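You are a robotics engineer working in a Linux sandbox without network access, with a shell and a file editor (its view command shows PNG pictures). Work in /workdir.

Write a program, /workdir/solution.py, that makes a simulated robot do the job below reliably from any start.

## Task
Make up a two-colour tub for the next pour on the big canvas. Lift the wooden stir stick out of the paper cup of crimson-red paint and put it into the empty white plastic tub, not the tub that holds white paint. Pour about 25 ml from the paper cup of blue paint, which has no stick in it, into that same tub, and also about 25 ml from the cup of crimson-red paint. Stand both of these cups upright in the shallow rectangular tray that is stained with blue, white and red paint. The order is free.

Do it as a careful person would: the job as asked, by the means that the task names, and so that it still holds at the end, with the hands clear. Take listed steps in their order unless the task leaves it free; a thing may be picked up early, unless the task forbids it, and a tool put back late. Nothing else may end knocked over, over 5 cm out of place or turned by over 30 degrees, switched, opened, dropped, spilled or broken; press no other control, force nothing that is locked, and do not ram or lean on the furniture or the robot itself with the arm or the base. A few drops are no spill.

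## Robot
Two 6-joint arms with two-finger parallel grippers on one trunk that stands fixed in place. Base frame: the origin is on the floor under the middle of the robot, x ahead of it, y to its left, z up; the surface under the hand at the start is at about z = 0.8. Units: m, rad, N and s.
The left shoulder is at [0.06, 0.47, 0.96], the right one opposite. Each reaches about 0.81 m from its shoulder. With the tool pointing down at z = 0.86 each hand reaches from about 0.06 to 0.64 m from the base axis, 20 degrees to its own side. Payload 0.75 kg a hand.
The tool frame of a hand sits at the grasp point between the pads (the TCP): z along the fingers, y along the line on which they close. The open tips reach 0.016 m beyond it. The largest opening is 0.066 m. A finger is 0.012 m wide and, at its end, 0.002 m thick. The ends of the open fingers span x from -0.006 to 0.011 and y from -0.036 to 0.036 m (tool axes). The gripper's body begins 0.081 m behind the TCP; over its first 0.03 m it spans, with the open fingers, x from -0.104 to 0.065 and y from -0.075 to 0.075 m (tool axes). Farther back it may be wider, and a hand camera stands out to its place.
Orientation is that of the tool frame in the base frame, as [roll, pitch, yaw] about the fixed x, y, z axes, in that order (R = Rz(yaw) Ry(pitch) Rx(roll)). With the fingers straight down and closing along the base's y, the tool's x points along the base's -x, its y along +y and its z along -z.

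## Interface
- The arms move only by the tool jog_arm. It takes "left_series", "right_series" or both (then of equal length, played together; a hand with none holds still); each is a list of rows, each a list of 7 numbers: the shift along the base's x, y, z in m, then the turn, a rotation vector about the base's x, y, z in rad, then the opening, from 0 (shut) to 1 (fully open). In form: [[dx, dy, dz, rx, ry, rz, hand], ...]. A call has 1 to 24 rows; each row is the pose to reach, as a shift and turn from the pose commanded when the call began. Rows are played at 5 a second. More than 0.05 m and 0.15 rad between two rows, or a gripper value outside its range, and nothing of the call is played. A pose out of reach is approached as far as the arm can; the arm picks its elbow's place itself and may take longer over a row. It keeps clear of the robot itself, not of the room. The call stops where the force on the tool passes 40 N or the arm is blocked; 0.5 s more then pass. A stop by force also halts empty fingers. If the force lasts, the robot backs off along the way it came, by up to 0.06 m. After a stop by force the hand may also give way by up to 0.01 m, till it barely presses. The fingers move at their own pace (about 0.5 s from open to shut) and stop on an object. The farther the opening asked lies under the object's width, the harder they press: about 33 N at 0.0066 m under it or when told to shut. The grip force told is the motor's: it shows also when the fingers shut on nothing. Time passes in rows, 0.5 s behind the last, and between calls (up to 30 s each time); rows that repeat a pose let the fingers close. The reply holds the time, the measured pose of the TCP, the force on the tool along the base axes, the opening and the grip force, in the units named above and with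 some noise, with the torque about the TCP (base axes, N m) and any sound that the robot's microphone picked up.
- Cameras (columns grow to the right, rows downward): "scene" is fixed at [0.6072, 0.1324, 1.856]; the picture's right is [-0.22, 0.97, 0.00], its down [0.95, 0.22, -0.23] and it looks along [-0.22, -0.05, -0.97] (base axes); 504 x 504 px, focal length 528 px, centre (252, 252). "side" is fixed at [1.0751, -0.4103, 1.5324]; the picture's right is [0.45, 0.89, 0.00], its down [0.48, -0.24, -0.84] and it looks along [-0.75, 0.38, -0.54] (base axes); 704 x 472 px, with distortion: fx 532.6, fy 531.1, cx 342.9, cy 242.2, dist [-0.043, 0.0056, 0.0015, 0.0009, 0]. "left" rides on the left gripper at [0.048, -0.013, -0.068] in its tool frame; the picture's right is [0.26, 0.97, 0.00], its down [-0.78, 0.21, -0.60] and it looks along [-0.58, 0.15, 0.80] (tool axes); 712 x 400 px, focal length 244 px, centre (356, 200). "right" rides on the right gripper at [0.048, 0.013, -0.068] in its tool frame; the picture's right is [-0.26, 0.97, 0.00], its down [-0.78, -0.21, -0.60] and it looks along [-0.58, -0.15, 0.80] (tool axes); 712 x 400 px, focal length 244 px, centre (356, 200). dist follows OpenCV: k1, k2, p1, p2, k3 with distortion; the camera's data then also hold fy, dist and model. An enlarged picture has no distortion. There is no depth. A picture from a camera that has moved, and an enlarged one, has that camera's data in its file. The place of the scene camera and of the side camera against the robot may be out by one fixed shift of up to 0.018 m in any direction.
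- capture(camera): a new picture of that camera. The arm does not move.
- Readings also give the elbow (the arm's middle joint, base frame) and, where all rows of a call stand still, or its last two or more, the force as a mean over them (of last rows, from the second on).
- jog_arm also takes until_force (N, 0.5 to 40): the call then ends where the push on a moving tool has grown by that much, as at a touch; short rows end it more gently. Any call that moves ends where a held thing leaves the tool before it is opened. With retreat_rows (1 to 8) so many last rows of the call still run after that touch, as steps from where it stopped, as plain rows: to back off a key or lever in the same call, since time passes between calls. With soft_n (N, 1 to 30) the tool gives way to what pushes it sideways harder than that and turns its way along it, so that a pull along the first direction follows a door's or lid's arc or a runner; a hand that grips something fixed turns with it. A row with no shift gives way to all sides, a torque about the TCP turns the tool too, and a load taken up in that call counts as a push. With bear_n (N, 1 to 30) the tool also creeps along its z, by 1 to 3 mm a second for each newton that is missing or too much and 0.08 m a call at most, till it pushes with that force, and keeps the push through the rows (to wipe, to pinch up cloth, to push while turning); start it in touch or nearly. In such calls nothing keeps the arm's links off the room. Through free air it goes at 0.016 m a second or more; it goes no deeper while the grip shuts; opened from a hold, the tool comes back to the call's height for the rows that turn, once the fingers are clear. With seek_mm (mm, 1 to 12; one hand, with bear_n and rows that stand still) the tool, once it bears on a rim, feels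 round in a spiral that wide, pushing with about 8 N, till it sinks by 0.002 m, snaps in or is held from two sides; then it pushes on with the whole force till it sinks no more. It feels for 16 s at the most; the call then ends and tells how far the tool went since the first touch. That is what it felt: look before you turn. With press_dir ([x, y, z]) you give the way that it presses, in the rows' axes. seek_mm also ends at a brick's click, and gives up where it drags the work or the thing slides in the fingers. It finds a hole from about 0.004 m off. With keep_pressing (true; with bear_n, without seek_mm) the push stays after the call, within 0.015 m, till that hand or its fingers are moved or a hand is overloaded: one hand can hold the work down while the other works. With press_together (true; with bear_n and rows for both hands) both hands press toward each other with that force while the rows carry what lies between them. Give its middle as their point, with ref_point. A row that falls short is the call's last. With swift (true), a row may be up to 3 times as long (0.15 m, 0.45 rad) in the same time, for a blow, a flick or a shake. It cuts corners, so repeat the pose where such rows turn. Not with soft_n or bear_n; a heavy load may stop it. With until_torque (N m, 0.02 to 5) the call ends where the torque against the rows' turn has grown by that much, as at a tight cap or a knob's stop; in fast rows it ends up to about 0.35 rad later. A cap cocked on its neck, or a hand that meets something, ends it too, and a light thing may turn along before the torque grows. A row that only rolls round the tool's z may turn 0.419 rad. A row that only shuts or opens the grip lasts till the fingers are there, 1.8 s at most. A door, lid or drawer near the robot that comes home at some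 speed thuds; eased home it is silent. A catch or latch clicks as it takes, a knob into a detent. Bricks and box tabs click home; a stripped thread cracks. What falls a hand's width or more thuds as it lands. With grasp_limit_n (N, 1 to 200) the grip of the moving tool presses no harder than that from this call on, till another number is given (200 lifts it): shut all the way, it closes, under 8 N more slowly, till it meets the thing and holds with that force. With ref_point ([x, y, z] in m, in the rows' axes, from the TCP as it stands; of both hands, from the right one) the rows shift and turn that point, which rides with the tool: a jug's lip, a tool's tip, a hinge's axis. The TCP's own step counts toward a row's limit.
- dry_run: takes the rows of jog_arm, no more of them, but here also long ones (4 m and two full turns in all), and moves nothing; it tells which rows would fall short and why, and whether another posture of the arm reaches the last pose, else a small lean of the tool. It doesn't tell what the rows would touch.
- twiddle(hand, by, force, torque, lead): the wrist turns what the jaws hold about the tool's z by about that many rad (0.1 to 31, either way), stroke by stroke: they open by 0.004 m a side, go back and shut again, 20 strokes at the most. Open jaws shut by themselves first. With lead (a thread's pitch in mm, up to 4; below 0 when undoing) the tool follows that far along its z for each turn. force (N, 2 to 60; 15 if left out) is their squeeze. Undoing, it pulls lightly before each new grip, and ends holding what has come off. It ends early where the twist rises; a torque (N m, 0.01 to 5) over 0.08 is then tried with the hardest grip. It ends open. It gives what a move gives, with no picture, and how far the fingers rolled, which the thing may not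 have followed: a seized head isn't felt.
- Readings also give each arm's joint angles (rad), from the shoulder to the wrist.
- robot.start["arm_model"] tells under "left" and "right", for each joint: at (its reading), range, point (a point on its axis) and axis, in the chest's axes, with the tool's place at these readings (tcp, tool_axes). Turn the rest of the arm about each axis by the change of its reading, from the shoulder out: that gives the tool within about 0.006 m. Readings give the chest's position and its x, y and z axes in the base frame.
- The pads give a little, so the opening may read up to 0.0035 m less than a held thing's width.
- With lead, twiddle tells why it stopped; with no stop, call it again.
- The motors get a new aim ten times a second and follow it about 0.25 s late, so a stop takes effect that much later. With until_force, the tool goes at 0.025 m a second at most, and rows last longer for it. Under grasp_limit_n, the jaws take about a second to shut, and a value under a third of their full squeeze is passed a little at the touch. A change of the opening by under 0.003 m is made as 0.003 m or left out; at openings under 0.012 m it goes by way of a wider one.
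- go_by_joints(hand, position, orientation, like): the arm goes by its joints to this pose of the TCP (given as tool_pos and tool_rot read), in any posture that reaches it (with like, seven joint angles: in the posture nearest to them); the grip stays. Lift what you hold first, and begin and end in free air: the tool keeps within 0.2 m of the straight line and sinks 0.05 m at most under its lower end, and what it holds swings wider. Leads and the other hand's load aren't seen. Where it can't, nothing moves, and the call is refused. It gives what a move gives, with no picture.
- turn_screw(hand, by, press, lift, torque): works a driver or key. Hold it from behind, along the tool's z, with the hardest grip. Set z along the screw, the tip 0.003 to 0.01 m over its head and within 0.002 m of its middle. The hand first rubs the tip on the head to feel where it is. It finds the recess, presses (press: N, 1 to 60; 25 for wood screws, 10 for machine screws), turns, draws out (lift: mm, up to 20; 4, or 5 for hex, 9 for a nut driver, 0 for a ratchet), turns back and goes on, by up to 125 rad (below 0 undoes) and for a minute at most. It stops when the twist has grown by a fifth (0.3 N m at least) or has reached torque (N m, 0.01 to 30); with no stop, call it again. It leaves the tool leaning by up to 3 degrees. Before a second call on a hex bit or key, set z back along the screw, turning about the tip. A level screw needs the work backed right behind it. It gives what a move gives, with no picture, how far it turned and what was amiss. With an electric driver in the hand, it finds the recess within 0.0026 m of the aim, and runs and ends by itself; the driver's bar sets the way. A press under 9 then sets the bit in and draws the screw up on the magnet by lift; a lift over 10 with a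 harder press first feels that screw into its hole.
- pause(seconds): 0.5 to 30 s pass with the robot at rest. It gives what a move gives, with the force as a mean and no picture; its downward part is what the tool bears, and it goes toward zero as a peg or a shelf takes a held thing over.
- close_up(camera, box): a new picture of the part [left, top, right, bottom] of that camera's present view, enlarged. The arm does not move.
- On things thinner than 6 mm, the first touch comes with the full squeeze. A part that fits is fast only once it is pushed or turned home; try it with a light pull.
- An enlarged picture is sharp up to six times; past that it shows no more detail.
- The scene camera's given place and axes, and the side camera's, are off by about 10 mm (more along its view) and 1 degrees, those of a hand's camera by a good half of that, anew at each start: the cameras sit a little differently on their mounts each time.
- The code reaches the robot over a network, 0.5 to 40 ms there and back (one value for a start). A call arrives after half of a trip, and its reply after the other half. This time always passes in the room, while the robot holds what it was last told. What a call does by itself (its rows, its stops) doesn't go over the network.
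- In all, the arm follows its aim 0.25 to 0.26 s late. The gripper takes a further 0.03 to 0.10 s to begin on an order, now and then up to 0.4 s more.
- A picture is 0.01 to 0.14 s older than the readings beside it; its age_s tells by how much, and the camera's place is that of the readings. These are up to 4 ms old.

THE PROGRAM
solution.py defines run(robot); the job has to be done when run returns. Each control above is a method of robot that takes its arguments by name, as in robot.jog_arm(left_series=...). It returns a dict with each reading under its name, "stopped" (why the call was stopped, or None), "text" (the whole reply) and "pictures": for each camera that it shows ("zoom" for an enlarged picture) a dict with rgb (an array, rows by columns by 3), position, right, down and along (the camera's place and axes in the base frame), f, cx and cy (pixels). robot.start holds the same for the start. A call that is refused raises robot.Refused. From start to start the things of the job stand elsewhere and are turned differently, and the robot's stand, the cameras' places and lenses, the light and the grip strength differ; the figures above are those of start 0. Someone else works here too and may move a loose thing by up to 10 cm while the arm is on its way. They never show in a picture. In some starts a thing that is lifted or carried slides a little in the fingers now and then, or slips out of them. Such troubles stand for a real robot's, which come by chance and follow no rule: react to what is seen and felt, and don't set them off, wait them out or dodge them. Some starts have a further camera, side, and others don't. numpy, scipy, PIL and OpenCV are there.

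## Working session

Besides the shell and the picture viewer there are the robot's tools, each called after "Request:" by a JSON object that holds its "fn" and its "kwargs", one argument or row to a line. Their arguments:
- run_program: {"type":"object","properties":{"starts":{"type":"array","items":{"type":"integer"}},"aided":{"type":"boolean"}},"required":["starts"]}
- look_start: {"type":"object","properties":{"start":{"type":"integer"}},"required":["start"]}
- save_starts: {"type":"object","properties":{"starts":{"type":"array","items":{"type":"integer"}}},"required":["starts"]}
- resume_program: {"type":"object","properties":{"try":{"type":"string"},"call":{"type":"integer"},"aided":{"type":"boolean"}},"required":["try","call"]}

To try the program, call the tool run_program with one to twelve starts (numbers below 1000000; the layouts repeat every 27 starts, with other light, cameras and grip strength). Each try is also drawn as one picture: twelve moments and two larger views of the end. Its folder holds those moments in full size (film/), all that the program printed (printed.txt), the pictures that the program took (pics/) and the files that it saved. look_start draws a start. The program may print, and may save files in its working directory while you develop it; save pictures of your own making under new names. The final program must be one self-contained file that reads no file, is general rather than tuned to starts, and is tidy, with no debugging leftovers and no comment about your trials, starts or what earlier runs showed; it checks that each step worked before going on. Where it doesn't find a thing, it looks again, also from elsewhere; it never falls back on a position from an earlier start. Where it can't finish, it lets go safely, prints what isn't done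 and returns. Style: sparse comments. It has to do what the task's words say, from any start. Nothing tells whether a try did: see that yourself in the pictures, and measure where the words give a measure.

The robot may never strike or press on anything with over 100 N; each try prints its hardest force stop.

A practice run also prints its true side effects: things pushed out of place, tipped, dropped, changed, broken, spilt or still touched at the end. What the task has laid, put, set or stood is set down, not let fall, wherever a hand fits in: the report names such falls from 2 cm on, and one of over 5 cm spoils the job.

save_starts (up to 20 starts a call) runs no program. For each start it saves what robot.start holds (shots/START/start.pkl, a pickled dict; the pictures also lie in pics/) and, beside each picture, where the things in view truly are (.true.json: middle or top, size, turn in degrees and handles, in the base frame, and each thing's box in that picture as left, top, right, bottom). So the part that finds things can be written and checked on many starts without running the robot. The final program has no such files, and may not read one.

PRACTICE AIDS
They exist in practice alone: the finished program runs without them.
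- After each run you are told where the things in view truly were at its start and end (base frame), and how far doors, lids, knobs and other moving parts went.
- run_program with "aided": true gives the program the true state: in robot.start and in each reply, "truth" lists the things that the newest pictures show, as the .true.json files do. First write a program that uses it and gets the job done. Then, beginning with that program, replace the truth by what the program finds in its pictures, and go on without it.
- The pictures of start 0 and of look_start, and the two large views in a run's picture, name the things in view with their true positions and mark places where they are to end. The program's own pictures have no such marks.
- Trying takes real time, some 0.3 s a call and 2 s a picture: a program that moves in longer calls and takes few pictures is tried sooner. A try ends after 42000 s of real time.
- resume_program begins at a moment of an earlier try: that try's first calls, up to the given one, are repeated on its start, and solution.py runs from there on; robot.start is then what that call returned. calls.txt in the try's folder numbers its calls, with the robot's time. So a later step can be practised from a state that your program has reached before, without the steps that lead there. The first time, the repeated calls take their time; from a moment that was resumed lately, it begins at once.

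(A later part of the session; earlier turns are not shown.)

```bash
cd /workdir && cat dev/p1_base.py dev/p2_arm.py dev/p3_plan.py
```

```text
"""Two-colour tub: stick into the empty tub, 25 ml each of blue and crimson, both cups into the tray.

A cup is wider than the jaws, so it is pinched by its wall with the hand camera looking into it.
The amount poured is measured from the paint's edge on the cup's wall.
"""
import copy
import math
from dataclasses import dataclass

import cv2
import numpy as np
from scipy.optimize import brentq, least_squares
from scipy.spatial.transform import Rotation

TABLE = 0.8
CUP_HEIGHT, CUP_RIM, CUP_FOOT = 0.078, 0.0355, 0.025
TRAY_SIZE, TRAY_FLOOR = (0.19, 0.125), 0.004
STICK_LENGTH, STICK_WIDTH = 0.15, 0.015
CANVAS_SIZE, CANVAS_HEIGHT = (0.61, 0.457), 0.108
DOSE = 25.0

UP = np.array([0.0, 0.0, 1.0])


@dataclass(frozen=True)
class Thing:
    """For a round vessel also its rim, its colour inside, and the foot and slope of a stick leaning in it."""
    name: str
    height: float
    radius: float = 0.0
    bead: float = 0.0
    content: str = ""
    floor: float = 0.0
    lean: float = 0.0


RED = Thing("crimson cup", CUP_HEIGHT, CUP_RIM, 0.0017, "red", 0.022, 0.96)
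BLUE = Thing("blue cup", CUP_HEIGHT, CUP_RIM, 0.0017, "blue", 0.022, 0.96)
TUB = Thing("empty tub", 0.108, 0.0535, 0.001, "shade", 0.04, 0.85)
TRAY = Thing("tray", 0.022)
STICK = Thing("stir stick", 0.002)
CUPS = (BLUE, RED)


class Trouble(Exception):
    """A step did not work out."""


# ---------------------------------------------------------------- geometry

def rx(a):
    c, s = math.cos(a), math.sin(a)
    return np.array([[1, 0, 0], [0, c, -s], [0, s, c]])


def ry(a):
    c, s = math.cos(a), math.sin(a)
    return np.array([[c, 0, s], [0, 1, 0], [-s, 0, c]])


def rz(a):
    c, s = math.cos(a), math.sin(a)
    return np.array([[c, -s, 0], [s, c, 0], [0, 0, 1]])


def rot(v):
    return cv2.Rodrigues(np.asarray(v, float))[0]


def rotvec(R):
    return Rotation.from_matrix(R).as_rotvec()


def norm(v):
    return float(np.linalg.norm(v))


def unit(v):
    return np.asarray(v, float) / norm(v)


def wrap(a):
    return (a + math.pi) % (2 * math.pi) - math.pi


def heading(v):
    return math.atan2(v[1], v[0])


def at_height(p, z):
    return np.array([p[0], p[1], z])


def align(a, b):
    """The least rotation that takes direction a to direction b."""
    c = np.cross(a, b)
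    return rot(c / max(norm(c), 1e-12) * math.atan2(norm(c), np.dot(a, b)))


def circle(n):
    a = np.arange(n) * 2 * math.pi / n
    return np.stack([np.cos(a), np.sin(a), 0 * a], 1)


@dataclass
class Pose:
    p: np.ndarray
    R: np.ndarray

    def __matmul__(self, other):
        return Pose(self.p + self.R @ other.p, self.R @ other.R)

    def inv(self):
        return Pose(-self.R.T @ self.p, self.R.T)

    def apply(self, points):
        return np.asarray(points) @ self.R.T + self.p

    def shifted(self, d):
        return Pose(self.p + d, self.R)

    def back(self, distance):
        return self.shifted(-self.R[:, 2] * distance)


def tool_frame(azimuth, pitch, roll):
    """Fingers toward azimuth, pitched down; roll pi puts the hand camera on top."""
    return rz(azimuth) @ ry(pitch) @ rx(roll) @ ry(math.pi / 2)


# ---------------------------------------------------------------- arms

JOINTS = [0, 1, 3, 4, 5, 6]
PARKED = np.array([-0.3, -0.3, 1.5, 0.0, 1.8, 1.2])


class Kinematics:
    def __init__(self, start, hand):
        model = start["arm_model"][hand]
        points = np.array(model["point"])
        self.shoulder = np.array(start["chest position"]) + points[1]
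        self.upper = norm(points[3] - points[1])
        self.fore = norm(points[5] - points[3])
        self.hand = norm(np.array(model["tcp"]) - points[5])
        self.sign = round(model["axis"][0][2])
        self.low, self.high = np.array(model["range"])[JOINTS].T
        elbow = rz(-self.sign * model["at"][0]) @ (points[3] - points[1])
        self.bend = math.atan2(elbow[0], elbow[2]) - model["at"][1]

    def forward(self, q):
        turn = rz(self.sign * q[0])
        fore = turn @ ry(q[1] + q[2] - math.pi / 2)
        wrist = self.shoulder + turn @ ry(q[1] + self.bend)[:, 2] * self.upper + fore[:, 0] * self.fore
        R = fore @ rx(self.sign * q[3]) @ tool_frame(0, q[4], self.sign * q[5])
        return Pose(wrist + R[:, 2] * self.hand, R)

    def inverse(self, pose):
        """Joint angles with the wrist bent down, well away from stops and singular postures."""
        w = pose.p - pose.R[:, 2] * self.hand - self.shoulder
        c = (w @ w - self.upper ** 2 - self.fore ** 2) / (2 * self.upper * self.fore)
        if not -1 < c < math.cos(0.4):
            return None
        knee, azimuth = math.acos(c), heading(w)
        lean = math.atan2(math.hypot(w[0], w[1]), w[2]) - math.atan2(
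            self.fore * math.sin(knee), self.upper + self.fore * c)
        M = (rz(azimuth) @ ry(lean + knee - math.pi / 2)).T @ pose.R @ ry(-math.pi / 2)
        q = np.array([self.sign * azimuth, lean - self.bend, knee + self.bend,
                      self.sign * math.atan2(M[1, 0], -M[2, 0]), math.acos(np.clip(M[0, 0], -1, 1)),
                      self.sign * math.atan2(M[0, 1], M[0, 2])])
        ok = q[4] > 0.15 and np.all(q > self.low + 0.03) and np.all(q < self.high - 0.03)
        return q if ok else None

    def ease(self, q):
        """How far a posture is from the arm's limits: 1 is comfortable, 0 barely usable."""
        if q is None:
            return -1.0
        stops = min(np.min(q - self.low), np.min(self.high - q))
        return min(1.0, (q[2] - self.bend - 0.5) / 0.4, (q[4] - 0.3) / 0.3, (stops - 0.12) / 0.2,
                   (2.2 - abs(q[3])) / 0.4)


class Arm:
    def __init__(self, robot, hand):
        self.robot, self.hand = robot, hand
        self.kin = Kinematics(robot.start, hand)
        self.side = -self.kin.sign
        self.twist = np.zeros(3)
        self.opening = 1.0
        self.read(robot.start)
        self.friction = np.ones(6)
        self.aim, self.play = self.q.copy(), self.band(self.q) / 2
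        self.mount = self.load = self.hold = self.origin = None

    def read(self, reply):
        self.q = np.array(reply[self.hand + "_joint angles"])[JOINTS]
        self.width = reply[self.hand + "_gripper_width"]
        self.reading = Pose(np.array(reply[self.hand + "_tool_pos"]),
                            Rotation.from_euler("xyz", reply[self.hand + "_tool_rot"]).as_matrix())
        DBG.reply(self, reply)  #D

    @property
    def pose(self):
        """The reading, corrected by the twist that the hand camera has revealed."""
        return Pose(self.reading.p, self.reading.R @ rot(self.twist))

    def solve(self, pose):
        return self.kin.inverse(Pose(pose.p, pose.R @ rot(-self.twist)))

    def ease(self, pose):
        return self.kin.ease(self.solve(pose))

    def band(self, q):
        """How far each joint's aim must turn back before friction lets the joint follow."""
        tool = self.kin.forward(q)
        reach = norm((tool.p - tool.R[:, 2] * 0.15 - self.kin.shoulder)[:2])
        return self.friction * np.array([0.005, 0.012 + 0.055 * reach, 0.013, 0.004, 0.005, 0.005])

    def send(self, aims, **options):
        origin, band = self.kin.forward(self.aim), self.band(aims[-1])
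        rows, play = [], self.play
        for last, aim in zip([self.aim] + aims, aims):
            pose = self.kin.forward(aim)
            rows.append([*(pose.p - origin.p).tolist(), *rotvec(pose.R @ origin.R.T).tolist(), self.opening])
            play = np.clip(play - (aim - last), 0, self.band(aim))
        change = aims[-1] - self.aim
        expected = self.q + change + play - self.play
        reply = self.robot.jog_arm(**{self.hand + "_series": rows}, **options)
        self.read(reply)
        if reply["stopped"]:
            self.aim, self.play = self.q.copy(), band / 2
            if "left the tool" in reply["stopped"]:
                self.load = None
            raise Trouble(f"the {self.hand} arm was stopped: {reply['stopped']}")
        for joint in (1, 2):
            crossed = (play - self.play)[joint] / band[joint]
            if abs(crossed) > 0.7 and np.abs(change).max() < 0.25:
                surprise = (self.q - expected)[joint] * np.sign(crossed) / band[joint]
                self.friction[joint] = np.clip(self.friction[joint] * (1 + 0.6 * surprise), 0.5, 2)
        self.aim, self.play = aims[-1], play

    def follow(self, path):
        """Play joint postures, leading each joint across its friction band."""
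        offset = self.q - self.aim - self.play
        play, last, aims = self.play, self.q, [self.aim]
        for i, q in enumerate(path):
            ahead = path[min(i + 2, len(path) - 1)] - last
            goal = np.where(ahead > 0.002, 0, np.where(ahead < -0.002, self.band(q), play))
            play = goal if i == len(path) - 1 else play + np.clip(goal - play, -0.025, 0.025)
            last = q
            aims += self.split(aims[-1], q - offset - play)
        rows = aims[1:]
        for part in np.array_split(np.array(rows), math.ceil(len(rows) / 24)):
            self.send(list(part))

    def split(self, a, b):
        A, B = self.kin.forward(a), self.kin.forward(b)
        n = max(1, math.ceil(max(norm(B.p - A.p) / 0.042, norm(rotvec(B.R @ A.R.T)) / 0.135)))
        return [a + (b - a) * k / n for k in range(1, n + 1)]

    def postures(self, poses):
        path = [self.solve(pose) for pose in poses]
        if any(q is None for q in path) or np.abs(np.diff([self.q] + path, axis=0)).max() > 0.6:
            raise Trouble(f"the {self.hand} arm cannot follow this path")
        return path

    def glide(self, goal, step=0.015):
        self.follow(self.postures(straight(self.pose, goal, step)))

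    def settle(self, goal, within):
        """Nudge the aim until the readings agree with the goal."""
        q = self.postures([goal])[0]
        for _ in range(6):
            if norm(self.pose.p - goal.p) < within and norm(rotvec(self.pose.R @ goal.R.T)) < 0.025:
                return
            self.follow([(self.q + q) / 2, q])

    def reach(self, goal, step=0.015, within=0.002):
        self.glide(goal, step)
        self.settle(goal, within)
        DBG.miss(self, goal)  #D

    def swing(self, q):
        """Move by the joints."""
        far = max(norm(self.kin.forward(q).p - self.reading.p) / 0.03, np.abs(q - self.q).max() / 0.1)
        self.follow([self.q + (q - self.q) * s for s in eased(far)])

    def go(self, goal):
        q = self.solve(goal)
        if q is None:
            raise Trouble(f"the {self.hand} arm cannot reach this pose")
        self.swing(q)

    def park(self):
        if np.abs(self.q - PARKED).max() > 0.1:
            self.swing(PARKED)

    def grip(self, opening, force=None, rows=3):
        self.opening = opening
        self.send([self.aim] * rows, **({"grasp_limit_n": force} if force else {}))

    def wait(self, seconds):
        self.read(self.robot.pause(seconds=seconds))

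    def find_camera(self):
        picture = self.robot.capture(camera=self.hand)["pictures"][self.hand]
        mount, sure = find_mount(picture, self.reading, self.width)
        DBG.log("mount", self.hand, mount.p, sure)  #D
        if sure < 0.5:
            raise Trouble(f"the {self.hand} camera does not show the fingers")
        self.mount = mount

    def window(self):
        """A view that tells only which pixels the fingers and a held cup leave free."""
        picture = self.robot.start["pictures"][self.hand]
        view = hand_view({**picture, "rgb": np.full_like(picture["rgb"], 255)}, self.mount, self.width)
        view.clear[int(view.project(UP * 0.016)[1]):] = 0
        return self.beside_cup(view)

    def beside_cup(self, view):
        return view.without(self.hold.inv().apply(CUP_POINTS * [1.08, 1.08, 1])) if self.load in CUPS else view

    def view(self, around=None):
        """A picture from the hand; with points given in the tool frame, a close-up of them."""
        if around is None:
            reply = self.robot.capture(camera=self.hand)
        else:
            reply = self.robot.close_up(camera=self.hand, box=self.window().box(around))
        DBG.pic(DBG.tag, reply, self)  #D
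        view = hand_view(next(iter(reply["pictures"].values())), self.mount, self.width)
        if around is None:
            view = self.beside_cup(view)
        view.pose = self.pose @ self.mount
        return view


def eased(steps):
    """Fractions of a move that starts and ends gently."""
    n = max(2, math.ceil(steps * 1.3))
    s = np.arange(1, n + 1) / n
    return s - 0.6 * np.sin(2 * math.pi * s) / (2 * math.pi)


def straight(a, b, step):
    turn = rotvec(b.R @ a.R.T)
    return [Pose(a.p + (b.p - a.p) * s, rot(turn * s) @ a.R)
            for s in eased(max(norm(b.p - a.p) / step, norm(turn) / (4 * step)))]


# ---------------------------------------------------------------- planning

HOVER = TABLE + 0.215
PINCH_OPENING = 0.45
TAPER = math.atan2(CUP_RIM - CUP_FOOT, CUP_HEIGHT)


def lattice(xs, ys, zs):
    return np.array([(x, y, z) for x in xs for y in ys for z in zs])


CUP_POINTS = np.vstack([circle(12) * CUP_RIM, circle(12) * (CUP_RIM + CUP_FOOT) / 2 - UP * CUP_HEIGHT / 2,
                        circle(12) * CUP_FOOT - UP * CUP_HEIGHT])
STICK_POINTS = lattice((-STICK_WIDTH / 2, STICK_WIDTH / 2), [0], np.linspace(0, STICK_LENGTH, 8))
BODY_POINTS = np.vstack([
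    lattice((-0.022, 0.025), np.linspace(-0.075, 0.075, 7), (-0.078, -0.11)),
    lattice((-0.106, -0.083, -0.06), (-0.022, 0.022), (-0.095, -0.135)),
    lattice((0.04, 0.065), (-0.025, 0.025), (-0.065, -0.09)),
    lattice((-0.035, 0.035), (-0.035, 0.035), (-0.14, -0.17, -0.2, -0.23))])


def hand_points(opening):
    sections = ((0.016, -0.006, 0.011, 0.003), (-0.005, -0.011, 0.015, 0.012),
                (-0.03, -0.018, 0.021, 0.024), (-0.055, -0.024, 0.026, 0.033))
    fingers = [(x, s * (opening * 0.033 + y), z) for z, x0, x1, thick in sections
               for x in (x0, x1) for y in (0, thick) for s in (-1, 1)]
    return np.vstack([BODY_POINTS, fingers])


def laden_points(load, hold):
    return np.vstack([hand_points(0.1), hold.inv().apply(STICK_POINTS if load is STICK else CUP_POINTS)])


@dataclass
class Solid:
    """An upright cylinder, or with half-sizes a box, that stands on the table."""
    centre: np.ndarray
    top: float
    radius: float = 0.0
    half: tuple = (0.0, 0.0)
    yaw: float = 0.0

    def distance(self, points):
        d = np.abs((points[:, :2] - self.centre[:2]) @ rz(self.yaw)[:2, :2]) - self.half
        flat = np.linalg.norm(np.maximum(d, 0), axis=1) + np.minimum(d.max(1), 0) - self.radius
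        over = points[:, 2] - self.top
        return np.hypot(np.maximum(flat, 0), np.maximum(over, 0)) + np.minimum(np.maximum(flat, over), 0)


def clearance(poses, points, solids):
    swept = np.vstack([pose.apply(points) for pose in poses])
    return min(float(solid.distance(swept).min()) for solid in solids)


def merit(arm, poses, points, solids):
    """Over 0 where all poses can be reached without touching anything; 1 where that is easy."""
    ease = 1.0
    for pose in poses:
        ease = min(ease, arm.ease(pose))
        if ease < 0:
            return -1.0
    return min(0.3 + 0.7 * ease, (clearance(poses, points, solids) - 0.006) / 0.025)


def best(options):
    """The (score, choice) with the highest score."""
    return max(options, key=lambda option: option[0], default=(-1.0, None))


def bearing(arm, p):
    return heading(p - arm.kin.shoulder)


def best_azimuth(arm, p, rate):
    """The way for the fingers to point at p; all keep the wrist's roll on one side of its stop."""
    options = []
    for turn in np.radians(np.arange(10, 131, 8)):
        azimuth = bearing(arm, p) - arm.side * turn
        options.append((rate(azimuth) - 0.05 * abs(turn - 0.5), azimuth))
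    return best(options)


def raised(arm, pose, z):
    """The pose at height z, drawn toward the shoulder as far as the reach demands."""
    inward = unit(at_height(arm.kin.shoulder - pose.back(arm.kin.hand).p, 0))
    for pull in np.arange(0, 0.2, 0.005):
        goal = Pose(at_height(pose.p, z) + inward * pull, pose.R)
        q = arm.solve(goal)
        if q is not None and q[2] - arm.kin.bend > 0.62:
            return goal
    return Pose(at_height(pose.p, z), pose.R)


def shown(view, points, solids):
    """The share of the points that the view shows, with none of the solids in front."""
    rays = points[:, None] + (view.pose.p - points)[:, None] * np.linspace(0.03, 0.6, 12)[:, None]
    free = np.all([solid.distance(rays.reshape(-1, 3)).reshape(len(points), -1) > 0 for solid in solids], axis=(0, 2))
    return float((view.at(view.clear, points[None])[0] * free).mean())


def plan_look(arm, R, points, solids, asides=(0.3, 0.5, 0.7), higher=0.0):
    """A pose, turned from R about the vertical, whose camera sees the points to one side of the fingers."""
    window, target = arm.window(), points.mean(0)
    options = []
    for turn, aside, z in lattice(np.radians(np.arange(-60, 61, 15)), asides, higher + np.array([0.01, 0.05, 0.09])):
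        turned = rz(turn) @ R
        ray, camera = turned @ [-0.15, aside * arm.side, 1], turned @ arm.mount.p
        p = target - ray * (target[2] - HOVER - z - camera[2]) / ray[2] - camera
        pose = raised(arm, Pose(p, turned), HOVER + z)
        q = arm.solve(pose)
        if arm.kin.ease(q) > 0.15 and (arm.load is None or abs(q[5] - arm.q[5]) < 2.5):
            window.pose = pose @ arm.mount
            options.append((shown(window, points, solids) - 0.06 * abs(turn) - 0.5 * z - 0.05 * abs(aside), pose))
    return best(options)


def plan_overlook(arm, turn, outlines):
    """A high pose, the fingers turned so far inward, whose camera shows the most of these outlines whole."""
    window, options = arm.window(), []
    for p in lattice(np.arange(0.22, 0.56, 0.03), arm.side * np.arange(0, 0.45, 0.04), HOVER + np.array([0.06, 0.14])):
        pose = Pose(p, tool_frame(bearing(arm, p) - arm.side * turn, 0.95, math.pi))
        if arm.ease(pose) > 0.3:
            window.pose = pose @ arm.mount
            options.append((sum(window.at(window.clear, outline[None]).mean() ** 6 for outline in outlines) - p[2], pose))
    return best(options)[1]


def sweep(arm, a, b, step=0.02):
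    """Poses from a to b round the shoulder, turning about the vertical so that a cup stays upright."""
    origin = at_height(arm.kin.shoulder, 0)
    polar = []
    for pose in (a, b):
        wrist = pose.back(arm.kin.hand).p - origin
        polar.append(np.array([heading(wrist), norm(wrist[:2]), wrist[2],
                               wrap(heading(pose.R[:, 2]) - heading(wrist))]))
    change = polar[1] - polar[0]
    yaw = change[0] + change[3]
    rest = rotvec((rz(yaw) @ a.R).T @ b.R)
    poses = []
    for s in eased(max(norm(b.p - a.p) / step, abs(yaw) / (4 * step), norm(rest) / (4 * step))):
        azimuth, radius, z, _ = polar[0] + change * s
        R = rz(yaw * s) @ a.R @ rot(rest * s)
        poses.append(Pose(origin + rz(azimuth) @ [radius, 0, z] + R[:, 2] * arm.kin.hand, R))
    return poses


def route(arm, goal, solids):
    """Poses that take the load up as far as the things in the way demand, across, and down to goal."""
    start, points = arm.pose, laden_points(arm.load, arm.hold)
    for z in np.arange(min(start.p[2], goal.p[2]), TABLE + 0.36, 0.015):
        a, b = (raised(arm, pose, z) if pose.p[2] < z - 0.004 else pose for pose in (start, goal))
        across = sweep(arm, a, b)
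        if clearance(across, points, solids) > min(0.025, clearance([goal], points, solids) - 0.003):
            return ([] if a is start else straight(start, a, 0.012)) + across + (
                [] if b is goal else straight(b, goal, 0.012))
    raise Trouble(f"there is no free way for the {arm.load.name}")


def pinch_hold(arm, pitch):
    """The tool in the cup's frame (origin amid the rim, x the way the fingers point).

    The finger reaches only so deep that it spans a short chord of the curved wall, amid the wall's
    nearest part; across a long chord the squeeze would twist the cup out of true.
    """
    c, s, slope = math.cos(pitch), math.sin(pitch), math.tan(pitch - 0.23)
    depth = min(0.027, (0.033 - 0.012 * s) * slope - 0.006 * c)
    ahead = (depth + 0.006 * c) / slope / 2
    R = tool_frame(0, pitch, math.pi)
    tcp = np.array([ahead - 0.005, 0, -depth]) - R @ [0.0025, 0, 0.016]
    return Pose(np.array([0, -arm.side * 0.0325, 0]), rx(arm.side * TAPER)) @ Pose(tcp, R)


def plan_stand(arm, hold, rim, solids):
    """The azimuth for taking up or setting down a cup whose rim's middle is at rim."""
    hand, laden = hand_points(PINCH_OPENING), laden_points(RED, hold)

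    def rate(azimuth):
        low = Pose(rim, rz(azimuth)) @ hold
        lifted = low.shifted(UP * 0.04)
        score = merit(arm, [low, lifted, low.back(0.045)], hand, solids)
        if score > 0:
            score = min(score, 0.5 + merit(arm, straight(lifted, raised(arm, low, HOVER), 0.06), laden, solids))
        return score

    return best_azimuth(arm, rim, rate)


def plan_pinch(arm, rim, solids, pitches):
    """The hold and the grasp for a standing cup, preferring the first of the pitches."""
    options = []
    for pitch in pitches:
        hold = pinch_hold(arm, math.radians(pitch))
        score, azimuth = plan_stand(arm, hold, rim, solids)
        options.append((min(score, 0.7) - 0.015 * abs(pitch - pitches[0]), (hold, azimuth)))
        if score > 0.7:
            break
    return best(options)


def pour_pose(arm, tub, azimuth, tilt):
    """The tool's pose with the cup tilted and its lip over the middle of the tub, as low as is safe."""
    R = rz(azimuth) @ rx(-arm.side * tilt)
    lip = np.array([0, arm.side * CUP_RIM, 0])
    drop = -((CUP_POINTS - lip) @ R.T)[:, 2].min()
    return Pose(tub + UP * (0.028 + drop) - R @ lip, R) @ arm.hold


def plan_pour(arm, tub, solids):
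    tilts = np.radians([0, 20, 40, 60, 80])
    return best_azimuth(arm, tub, lambda azimuth: merit(
        arm, [pour_pose(arm, tub, azimuth, tilt) for tilt in tilts], hand_points(0.1), solids))


def plan_stick_grasp(arm, stick, solids):
    """A hold on the faces of a leaning stick, near its clean end."""
    options = []
    for slant in np.radians([0, 15, -15, 30, -30, 45, -45]):
        for roll in (0, math.pi):
            hold = Pose(UP * 0.012, ry(slant) @ rz(roll))
            grasp = stick @ hold
            poses = [grasp, grasp.back(0.04), grasp.shifted(UP * 0.05), raised(arm, grasp, HOVER + 0.03)]
            options.append((merit(arm, poses, hand_points(PINCH_OPENING), solids) - abs(slant), hold))
    return best(options)


def plan_stick_drop(arm, tub, solids):
    """The tool's pose with the stick on the tub's floor, steep enough for the fingers to clear the rim."""
    options = []
    for turn in np.radians(np.arange(-120, 121, 15)):
        toward, tilt = bearing(arm, tub) + math.pi + turn, math.radians(64)
        R = stick_axes(toward, tilt)
        foot = at_height(tub, TABLE + 0.006) - rz(toward)[:, 0] * 0.02
        pose = Pose(foot - R[:, 2] * STICK_LENGTH, R) @ arm.hold
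        score = merit(arm, [pose, pose.shifted(UP * 0.135), pose.back(0.05)], hand_points(0.3), solids)
        options.append((score - 0.2 * abs(turn), pose))
    return best(options)


def stick_axes(toward, tilt):
    """Axes of a stick whose clean end rises toward a heading: z to the painted end, y out of a face."""
    c, s = np.cos(toward), np.sin(toward)
    down = -np.stack([c * np.cos(tilt), s * np.cos(tilt), np.sin(tilt)], -1)
    across = np.stack([-s, c, 0 * c], -1)
    return np.stack([across, np.cross(down, across), down], -1)
```

```bash
cd /workdir && cat dev/p4_view.py dev/p5_find.py
```

```text
# ---------------------------------------------------------------- pictures

def camera_pose(picture):
    R = np.array([picture["right"], picture["down"], picture["along"]]).T
    return Pose(np.array(picture["position"]), Rotation.from_matrix(R).as_matrix())


class View:
    """A white-balanced picture and the pose of its camera."""

    def __init__(self, picture, pose=None):
        self.pose = pose or camera_pose(picture)
        self.f = np.array([picture["f"], picture.get("fy") or picture["f"]])
        self.centre = np.array([picture["cx"], picture["cy"]]) - 0.5
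        rgb = picture["rgb"].astype(np.float32)
        if picture.get("dist") is not None:
            K = np.array([[self.f[0], 0, self.centre[0]], [0, self.f[1], self.centre[1]], [0, 0, 1]])
            rgb = cv2.undistort(rgb, K, np.array(picture["dist"], float))
        grey = rgb.min(2)
        bright = rgb[::3, ::3][grey[::3, ::3] >= np.median(grey)] + 1
        cast = np.median(bright / bright.mean(1, keepdims=True), axis=0)
        self.rgb = rgb / (cast * np.percentile(bright.mean(1), 75)).astype(np.float32)
        self.clear = np.ones(grey.shape, np.float32)

    def project(self, points):
        local = (np.asarray(points, np.float32) - self.pose.p.astype(np.float32)) @ self.pose.R.astype(np.float32)
        return (local[..., :2] / np.maximum(local[..., 2:], 0.005) * self.f + self.centre).astype(np.float32)

    def onto(self, pixels, z):
        """Where the rays through these pixels meet the height z."""
        flat = (np.asarray(pixels) - self.centre) / self.f
        rays = np.concatenate([flat, np.ones_like(flat[..., :1])], -1) @ self.pose.R.T
        return self.pose.p + rays * (z - self.pose.p[2]) / rays[..., 2:]

    def scale(self, point):
        """Pixels per metre at this point."""
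        return self.f[0] / max((point - self.pose.p) @ self.pose.R[:, 2], 0.01)

    def box(self, points):
        """The part of the picture that holds these points."""
        pixels, size = self.project(points), self.clear.shape[::-1]
        low = np.clip(pixels.min(0) - 6, 0, np.subtract(size, 40))
        return [int(v) for v in (*low, *np.clip(pixels.max(0) + 6, low + 40, size))]

    def at(self, image, points):
        return lookup(image, self.project(points))

    def smooth(self, blur):
        return cv2.GaussianBlur(self.rgb, (0, 0), blur)

    def colour(self, name, blur=0.8):
        """From 0 to 1: how much each pixel looks like the named stuff."""
        r, g, b = cv2.split(self.smooth(blur))
        if name == "red":
            like = ramp((r - np.maximum(1.3 * g, b)) / (r + 0.03), 0.25, 0.5)
        elif name == "blue":
            like = ramp((b - np.maximum(1.3 * r, g)) / (b + 0.03), 0.25, 0.45)
        elif name == "stain":
            like = ramp((b - r) / (b + 0.1), 0.25, 0.45)
        elif name == "violet":
            like = ramp((np.minimum(r, b) - g) / (b + 0.2), 0.05, 0.15)
        elif name == "wood":
            like = ramp((g - b) / (r + 0.1), 0.1, 0.2) * ramp((r - g) / (r + 0.1), 0.02, 0.08)
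        else:
            like = ramp(g, 0.5, 0.3)
        return like * self.clear

    def outline(self, points):
        return cv2.convexHull(np.clip(self.project(points), -5000, 5000).astype(np.int32))

    def without(self, *bodies):
        """The view with whatever these sets of points cover blanked out."""
        view = copy.copy(self)
        view.clear = self.clear.copy()
        for points in bodies:
            if np.all((points - self.pose.p) @ self.pose.R[:, 2] > 0):
                cv2.fillConvexPoly(view.clear, self.outline(points), 0)
        return view

    def edges(self, blur, faint):
        """Each pixel's edge direction as a doubled angle, of length 1 for a clear edge."""
        log = np.log(self.smooth(blur) + 0.15)
        gx, gy = (cv2.Sobel(log, -1, *order, scale=blur / 8) for order in ((1, 0), (0, 1)))
        xx, yy, xy = (gx * gx).mean(2), (gy * gy).mean(2), (gx * gy).mean(2)
        weight = self.clear / (xx + yy + faint ** 2)
        return np.dstack([(yy - xx) * weight, -2 * xy * weight])


def ramp(value, zero, one):
    return np.clip((value - zero) / (one - zero), 0, 1)


def lookup(image, pixels):
    return cv2.remap(image, pixels.astype(np.float32), None, cv2.INTER_LINEAR)


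def tangents(pixels):
    t = np.gradient(pixels, axis=-2)
    return t / (np.linalg.norm(t, axis=-1, keepdims=True) + 1e-9)


def normals(pixels):
    return tangents(pixels)[..., ::-1] * [1, -1]


def traced(edges, pixels):
    """How well the picture's edges run along each curve, point by point."""
    t, e = tangents(pixels), lookup(edges, pixels)
    return e[..., 0] * (t[..., 0] ** 2 - t[..., 1] ** 2) + e[..., 1] * 2 * t[..., 0] * t[..., 1]


def search(score, middle, span, first=3000, rounds=7):
    """The parameters within middle ± span that score best, and their score."""
    random = np.random.default_rng(0)
    low, high = np.subtract(middle, span), np.add(middle, span)
    pool = np.vstack([middle, random.uniform(low, high, (first, len(low)))])
    values = np.concatenate([score(part) for part in np.array_split(pool, first // 4000 + 1)])
    step = np.array(span) * first ** (-1 / len(low)) * 2
    for _ in range(rounds):
        order = np.argsort(-values)[:30]
        pool, values = pool[order], values[order]
        mixed = pool[random.integers(30, size=(3, 500))]
        fresh = mixed[0] + 0.5 * (mixed[1] - mixed[2]) * random.random((500, 1))
        fresh = np.clip(fresh + random.normal(size=fresh.shape) * step * random.random((500, 1)), low, high)
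        pool, values = np.vstack([pool, fresh]), np.concatenate([values, score(fresh)])
        step = step * 0.7
    return pool[values.argmax()], float(values.max())


# ---------------------------------------------------------------- the hand cameras

def finger_outlines(width, back=0.9):
    """Outer edge, tip and inner edge of each finger in the tool frame, running clockwise in the picture."""
    tip = np.array([[0.0088, 0.002, 0.016], [0.0088, 0, 0.016], [-0.001, 0, 0.016]]) + [0, width / 2, 0]
    outer, inner = np.array([0.0061, 0.0129, -0.03]), np.array([-0.0108, 0.0029, -0.03])
    edges = [np.linspace(tip[0] + outer * back, tip[0] + outer * 0.1, 12),
             np.linspace(tip[1], tip[2], 8)[1:-1],
             np.linspace(tip[2] + inner * 0.1, tip[2] + inner * back, 12)]
    return [edge * [1, -1, 1] for edge in edges] + [edge[::-1] for edge in edges[::-1]]


def find_mount(picture, tool, width):
    """Where the hand camera really sits in the tool frame, from where it sees the fingers."""
    view = View(picture, tool.inv() @ camera_pose(picture))
    light = view.smooth(1.0).max(2)

    def contrast(image, shifts, gap):
        steps = []
        for edge in finger_outlines(width):
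            pixels = view.project(edge - shifts[:, None])
            out = normals(pixels) * gap
            steps.append(lookup(image, pixels + out) - lookup(image, pixels - out))
        return np.hstack(steps)

    log = np.log(light + 0.1)
    shift, quality = search(lambda s: np.tanh(contrast(log, s, 3) / 0.6).mean(1), np.zeros(3), [0.024] * 3, 12000)
    shift, _ = search(lambda s: np.sqrt(np.maximum(contrast(light, s, 0.7), 0)).mean(1), shift, [0.005] * 3, 1000)
    return view.pose.shifted(shift), quality


def hand_view(picture, mount, width):
    """The hand camera's view in the tool frame, with the fingers blanked out."""
    view = View(picture, mount)
    edges = [view.project(edge).astype(np.int32) for edge in finger_outlines(width, 1.6)]
    rgb = view.smooth(2.0)
    hidden = ((rgb.max(2) < 0.3) & (rgb.max(2) < 1.4 * rgb.min(2) + 0.02)).astype(np.uint8)
    hidden[:max(0, min(edges[1][0, 1], edges[4][-1, 1]))] = 0
    for finger in (edges[:3], edges[3:]):
        cv2.fillPoly(hidden, [np.vstack(finger)], 1)
    view.clear -= cv2.dilate(hidden, np.ones((9, 9), np.uint8))
    return view

# ---------------------------------------------------------------- finding things

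DISC = np.vstack([circle(n) * r for n, r in ((4, 0.2), (8, 0.5), (12, 0.75))])


def bead_score(view, vessel, rims_of, guess, blur=0.8):
    """Scores rims by both edges of their bead, which is brighter than the wall inside it."""
    light = np.sqrt(view.smooth(blur).mean(2))
    rim = rims_of(guess[None])[0]
    shown = view.at(view.clear, rim[None])[0] > 0.9
    half = np.array([view.scale(point) for point in rim[shown]])[:, None] * vessel.bead / 2

    def score(guesses):
        pixels = view.project(rims_of(guesses))
        out, pixels = normals(pixels)[:, shown], pixels[:, shown]
        outer, inner = (lookup(light, pixels + out * (edge + blur)) - lookup(light, pixels + out * (edge - blur))
                        for edge in (half, -half))
        return (np.sqrt(np.abs(outer) + 0.002) + np.sqrt(np.maximum(inner, 0) + 0.002)).mean(1)

    return score


def find_rim(view, vessel, near, span):
    """The middle of a standing vessel's rim within span of near, and how sure that is (0 to 1)."""
    scale = view.scale(near)
    blur = max(1.0, 0.0012 * scale)
    edges, content = view.edges(blur, 0.012), view.colour(vessel.content)
    ring = circle(40)[::-1] * (vessel.radius - vessel.bead / 2)
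    distance = norm(near - view.pose.p)

    def middles(guesses):
        flat = near + guesses * [1, 1, 0]
        return (flat + (flat - view.pose.p) * guesses[:, 2:] / distance)[:, None]

    def likeness(guesses):
        middle = middles(guesses)
        pixels = view.project(middle + ring)
        shown = np.maximum(lookup(view.clear, pixels).mean(1), 0.6)
        disc = view.project(middle + DISC * vessel.radius)
        inside = lookup(content, disc).mean(1) / np.maximum(lookup(view.clear, disc).mean(1), 0.5)
        white = 1 - lookup(content, pixels).mean(1) / shown
        return traced(edges, pixels).mean(1) / shown * ramp(inside, -0.01, 0.15) * ramp(white, 0.4, 0.75)

    cell = blur / scale * 1.2
    depth = 0.02 if distance < 0.5 else 0.04
    count = np.prod(np.broadcast_to(span, 2) * 2 / cell) * max(1, depth * vessel.radius / distance / cell)
    guess, sure = search(likeness, np.zeros(3), [*np.broadcast_to(span, 2), depth], int(min(count, 90000)) + 2000)
    if sure > 0.3:
        fine = circle(120)[::-1] * (vessel.radius - vessel.bead / 2)
        score = bead_score(view, vessel, lambda guesses: middles(guesses) + fine, guess)
        guess, _ = search(score, guess, [2 * cell, 2 * cell, 0.1 * distance], 1000)
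    return middles(guess[None])[0, 0], sure


def tub_is_at(view, rim):
    """Whether the tub's dark floor, ringed by its white wall, shows under this rim."""
    floor = at_height(rim, TABLE + 0.005)
    shade = view.colour("shade")
    inside = np.vstack([circle(n) * r for n, r in ((8, 0.012), (16, 0.024), (32, 0.036))])
    wall = circle(48) * 0.049 + UP * 0.01

    def score(guesses):
        middles = floor + np.pad(guesses, ((0, 0), (0, 1)))[:, None]
        dark = [view.at(shade, middles + points).mean(1) / np.maximum(view.at(view.clear, middles + points).mean(1), 0.2)
                for points in (inside, wall)]
        return dark[0] - dark[1] - (guesses ** 2).sum(1) / 0.15 ** 2

    shift, sure = search(score, np.zeros(2), [0.05, 0.05], 1500, 4)
    DBG.log("floor", shift, round(sure, 2))  #D
    return sure > 0.25 and norm(shift) < 0.025


def find_held(view, cup, hold, roll=0.15):
    """The hold that the picture shows; the view is in the tool frame and hold is the expected one.

    The pads fix the cup's roll against them, so once known it need not be sought again.
    """
    expected = hold.inv()
    pinch = at_height(hold.p, 0)

    def changes(guesses):
        R = Rotation.from_rotvec(guesses[:, 3:] @ np.eye(3)[:2]).as_matrix()
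        return guesses[:, :3] + pinch - R @ pinch, R

    def rims_of(guesses, count=120):
        p, R = changes(guesses)
        return expected.apply(p[:, None] + circle(count)[::-1] * (cup.radius - cup.bead / 2) @ R.transpose(0, 2, 1))

    def strain(guesses):
        return ((guesses / [0.03, 0.006, 0.03, 0.25, 1.2]) ** 2).sum(1)

    edges, paint = view.edges(view.scale(expected.p) * 0.0009, 0.012), view.colour(cup.content)

    def likeness(guesses):
        pixels = view.project(rims_of(guesses, 60))
        shown = np.maximum(lookup(view.clear, pixels).mean(1), 0.45)
        return (traced(edges, pixels) - lookup(paint, pixels)).mean(1) / shown - 0.2 * strain(guesses)

    guess, sure = search(likeness, np.zeros(5), [0.016, 0.004, 0.016, roll, 0.5], 16000, 12)
    for blur, span in ((1.5, 1.0), (0.8, 0.4)):
        score = bead_score(view, cup, rims_of, guess, blur)
        guess, _ = search(lambda g: score(g) - 0.03 * strain(g), guess,
                          np.array([0.003, 0.002, 0.005, roll / 2, 0.12]) * span, 2000, 14)
    p, R = changes(guess[None])
    return (expected @ Pose(p[0], R[0])).inv(), sure


def stick_score(view, frames_of, ended=True):
    """Scores stick poses by wood inside their clean half and none round it."""
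    along = np.array([0.004, 0.008, 0.015, 0.025, 0.035, 0.045, 0.055, 0.07])
    wood = view.colour("wood")

    def score(guesses):
        tops, R = frames_of(guesses)

        def pixels(points):
            return view.project(tops[:, None] + points @ R.transpose(0, 2, 1))

        inside = pixels(lattice((-0.004, 0, 0.004), [0], along))
        ends = pixels(lattice([0], [0], (-0.002, -0.004, -0.006)))
        beside = []
        for side in (-1, 1):
            edge, middle = (pixels(lattice([side * x], [0], along[1:])) for x in (STICK_WIDTH / 2, 0))
            out = normals(edge)
            out *= np.sign((out * (edge - middle)).sum(-1, keepdims=True) + side * 1e-6)
            beside.append(edge + out * (1 + 0.001 * view.scale(tops[0])))
        shown = np.maximum(lookup(view.clear, inside).mean(1), 0.6)
        return (lookup(wood, inside).mean(1) / shown - 0.4 * ended * lookup(wood, ends).mean(1)
                - 0.6 * lookup(wood, np.hstack(beside)).mean(1))

    return score


def find_leaning(view, vessel, rim):
    """The pose of the stick that leans in a vessel (origin at its clean end), or None."""
    def frames_of(guesses):
        toward, tilt, ahead, aside = guesses.T
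        c, s, tilt = np.cos(toward), np.sin(toward), tilt + vessel.lean
        ahead = ahead - vessel.floor + STICK_LENGTH * np.cos(tilt)
        rise = 0.005 - vessel.height + STICK_LENGTH * np.sin(tilt)
        return rim + np.stack([c * ahead - s * aside, s * ahead + c * aside, rise], 1), stick_axes(toward, tilt)

    score = stick_score(view, frames_of)
    guess, sure = search(lambda g: score(g) - ((g[:, 1:] / [0.5, 0.03, 0.03]) ** 2).sum(1),
                         np.zeros(4), [3.3, 0.15, 0.006, 0.01], 8000, 10)
    tops, R = frames_of(guess[None])
    DBG.log("leaning", vessel.name, tops[0], np.degrees(guess[0]).round(), round(sure, 2))  #D
    return Pose(tops[0], R[0]) if sure > 0.6 else None


def stick_in_hand(view, hold):
    """Whether the stick shows between the fingers; the view is in the tool frame."""
    stick = hold.inv()

    def frames_of(guesses):
        R = Rotation.from_rotvec(guesses[:, :3]).as_matrix() @ stick.R
        return R[..., 2] * 0.025 + guesses[:, 3:], R

    _, sure = search(stick_score(view, frames_of, False), np.zeros(6), [0.08, 0.4, 0.08, 0.008, 0.003, 0.005], 3000)
    DBG.log("in hand", round(sure, 2))  #D
    return sure > 0.5


def rectangle(size, count, part=0.9):
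    """The four sides of a level rectangle."""
    corners = np.array([[1, 1, 0], [-1, 1, 0], [-1, -1, 0], [1, -1, 0]]) * [size[0] / 2, size[1] / 2, 0]
    along = np.linspace(1 - part, 1 + part, count)[:, None] / 2
    return np.array([a + (b - a) * along for a, b in zip(corners, np.roll(corners, -1, 0))])


def laid(points, near, guesses):
    """The points turned about z by each guess's last number and shifted from near by the rest."""
    x, y, z = points.reshape(-1, 3).T
    c, s = np.cos(guesses[:, 3:]), np.sin(guesses[:, 3:])
    return np.stack([c * x - s * y, s * x + c * y, z + 0 * c], -1) + (near + guesses[:, :3])[:, None]


def sides_traced(view, edges, sides, near, guesses):
    """How well edges run along the visible part of each side, and how much of it is visible."""
    pixels = view.project(laid(sides, near, guesses)).reshape(len(guesses), 4, -1, 2)
    found = [traced(edges, pixels[:, k]).mean(1) for k in range(4)]
    shown = [lookup(view.clear, pixels[:, k]).mean(1) for k in range(4)]
    return np.array(found), np.array(shown)


def find_tray(view, near, span):
    """The middle of the tray's rim, the heading of its long side, and how sure that is."""
    stain, scale = view.colour("stain"), view.scale(near)
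    floor = lattice(np.linspace(-0.08, 0.08, 7), np.linspace(-0.05, 0.05, 5), [TRAY_FLOOR - TRAY.height])
    around = rectangle(np.add(TRAY_SIZE, 0.03), 6) - UP * TRAY.height / 2
    rim = rectangle(np.subtract(TRAY_SIZE, 0.002), 12)

    def share(points, guesses):
        pixels = view.project(laid(points, near, guesses))
        return lookup(stain, pixels).mean(1) / np.maximum(lookup(view.clear, pixels).mean(1), 0.4)

    def scorer(blur):
        edges = view.edges(blur, 0.06)

        def score(guesses):
            found, shown = sides_traced(view, edges, rim, near, guesses)
            return (found.mean(0) / np.maximum(shown.mean(0), 0.6) * ramp(share(floor, guesses), 0, 0.25)
                    * ramp(share(around, guesses), 0.35, 0.05))
        return score

    span = np.broadcast_to(span, 2)
    guess, _ = search(scorer(0.004 * scale), np.zeros(4), [*span, 0.002, math.pi / 2],
                      int(np.prod(span) * 8e5) + 4000, 10)
    guess, sure = search(scorer(max(1.0, 0.0015 * scale)), guess, [0.015, 0.015, 0.015, 0.12], 4000, 10)
    return near + guess[:3], guess[3], sure


def find(view, thing, near, span):
    """The pose of a standing thing's rim within span of near, or None."""
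    if thing is TRAY:
        # A wrong fit may borrow two of the tray's sides, so the best fit far around has to be the near one.
        middle, yaw, sure = find_tray(view, near, np.maximum(span, 0.13))
        found = sure > 0.5 and np.all(np.abs(middle - near)[:2] < np.add(span, 0.005))
    else:
        (middle, sure), yaw = find_rim(view, thing, near, span), 0.0
        found = sure > 0.65
    DBG.log("find", thing.name, middle, round(sure, 2), found)  #D
    return Pose(middle, rz(yaw)) if found else None


def find_canvas(view, beside):
    """The big canvas, which is whiter or gaudier than the table and covers none of the points beside it."""
    near = np.array([0.85, -0.1, TABLE + CANVAS_HEIGHT])
    rows, columns = np.nonzero(view.colour("violet") > 0.5)
    painted = view.onto(np.stack([columns, rows], 1), near[2])[::len(rows) // 150 + 1] if len(rows) else near[None]
    rgb = view.smooth(0.8)
    showy = np.log(rgb.max(2) + 0.1) + 3 * (rgb.max(2) - rgb.min(2))

    def covers(guesses, points, margin):
        d, c, s = points - near - guesses[:, None, :3], np.cos(guesses[:, 3:]), np.sin(guesses[:, 3:])
        return ((np.abs(d[..., 0] * c + d[..., 1] * s) < CANVAS_SIZE[0] / 2 + margin)
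                & (np.abs(d[..., 1] * c - d[..., 0] * s) < CANVAS_SIZE[1] / 2 + margin))

    def scorer(gap):
        inner, outer = (rectangle(np.add(CANVAS_SIZE, 2 * margin), 40, 0.97) for margin in (-gap, gap))

        def score(guesses):
            a, b = (view.project(laid(sides, near, guesses)) for sides in (inner, outer))
            shown = lookup(view.clear, a) * lookup(view.clear, b) > 0.99
            steps = (ramp(lookup(showy, a) - lookup(showy, b), 0.02, 0.08) - 0.3) * shown
            covered = ramp(covers(guesses, painted, 0.01).mean(1), 0.3, 0.8)
            return 4 * steps.mean(1) + covered - 1 - covers(guesses, np.array(beside), 0.02).any(1)
        return score

    guess, _ = search(scorer(0.008), [0, 0, 0, math.pi / 2], [0.15, 0.25, 0.002, 0.15], 30000, 10)
    guess, _ = search(scorer(0.004), guess, [0.012, 0.012, 0.002, 0.03], 2000)
    return Solid(near + guess[:3], near[2], 0.0, (CANVAS_SIZE[0] / 2, CANVAS_SIZE[1] / 2), guess[3])


# ---------------------------------------------------------------- the paint in a cup

INNER_RIM, INNER_FOOT, INNER_DEPTH = 0.034, 0.0245, 0.074
INNER_TAPER = (INNER_RIM - INNER_FOOT) / INNER_DEPTH


def volume(up, level):
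    """Millilitres in a cup under the plane up . x = level (cup frame)."""
    depth = (np.arange(300) + 0.5) / 300 * INNER_DEPTH
    radius = INNER_RIM - INNER_TAPER * depth
    cut = np.clip((level + up[2] * depth) / max(norm(up[:2]), 1e-6) / radius, -1, 1)
    area = radius ** 2 * (np.arccos(-cut) + cut * np.sqrt(1 - cut ** 2))
    return float(area.mean() * INNER_DEPTH * 1e6)


def brim_tilt(millilitres):
    """The tilt at which so much paint reaches the lip."""
    return brentq(lambda tilt: volume(rx(tilt)[:, 2], -INNER_RIM * math.sin(tilt))
                  - np.clip(millilitres, 10, 180), 0.01, 1.5)


def find_paint(view, cup, up):
    """The paint's plane in a tilted cup, from its edge on the lip's side; the view is in the cup's frame."""
    turns = heading(-up) - np.linspace(-1.2, 1.2, 81)
    ring = np.stack([np.cos(turns), np.sin(turns), 0 * turns], 1)
    rgb = view.smooth(view.f[0] / 400)
    pale = np.log(rgb[..., 1 if cup is RED else 0] / (rgb.max(2) + 0.02) + 0.25)
    paint = view.colour(cup.content)

    def planes(guesses):
        ups = Rotation.from_rotvec(guesses[:, 1:] * UP).apply(up)
        return ups, guesses[:, 0] * (up[2] - INNER_TAPER * norm(up[:2])) - INNER_RIM * norm(up[:2])

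    def score(guesses):
        ups, levels = planes(guesses)
        side = ups @ ring.T
        z = (levels[:, None] - INNER_RIM * side) / np.maximum(ups[:, 2:] + INNER_TAPER * side, 0.05)
        pixels = view.project(ring * (INNER_RIM + INNER_TAPER * z)[..., None] + z[..., None] * UP)
        out = normals(pixels) * view.f[0] / 250
        step = np.clip(lookup(pale, pixels + out) - lookup(pale, pixels - out), -0.2, 0.8)
        usable = (z < -0.001) * lookup(view.clear, pixels) * lookup(paint, pixels - 2 * out)
        weight = np.cos(turns - turns[40]) ** 2
        return (step * usable) @ weight / weight.sum() - 0.1 * guesses[:, 1] ** 2

    guess, sure = search(score, [-0.022, 0.0], [0.022, 0.25], 3000, 8)
    ups, levels = planes(guess[None])
    return ups[0], float(levels[0]), sure
```

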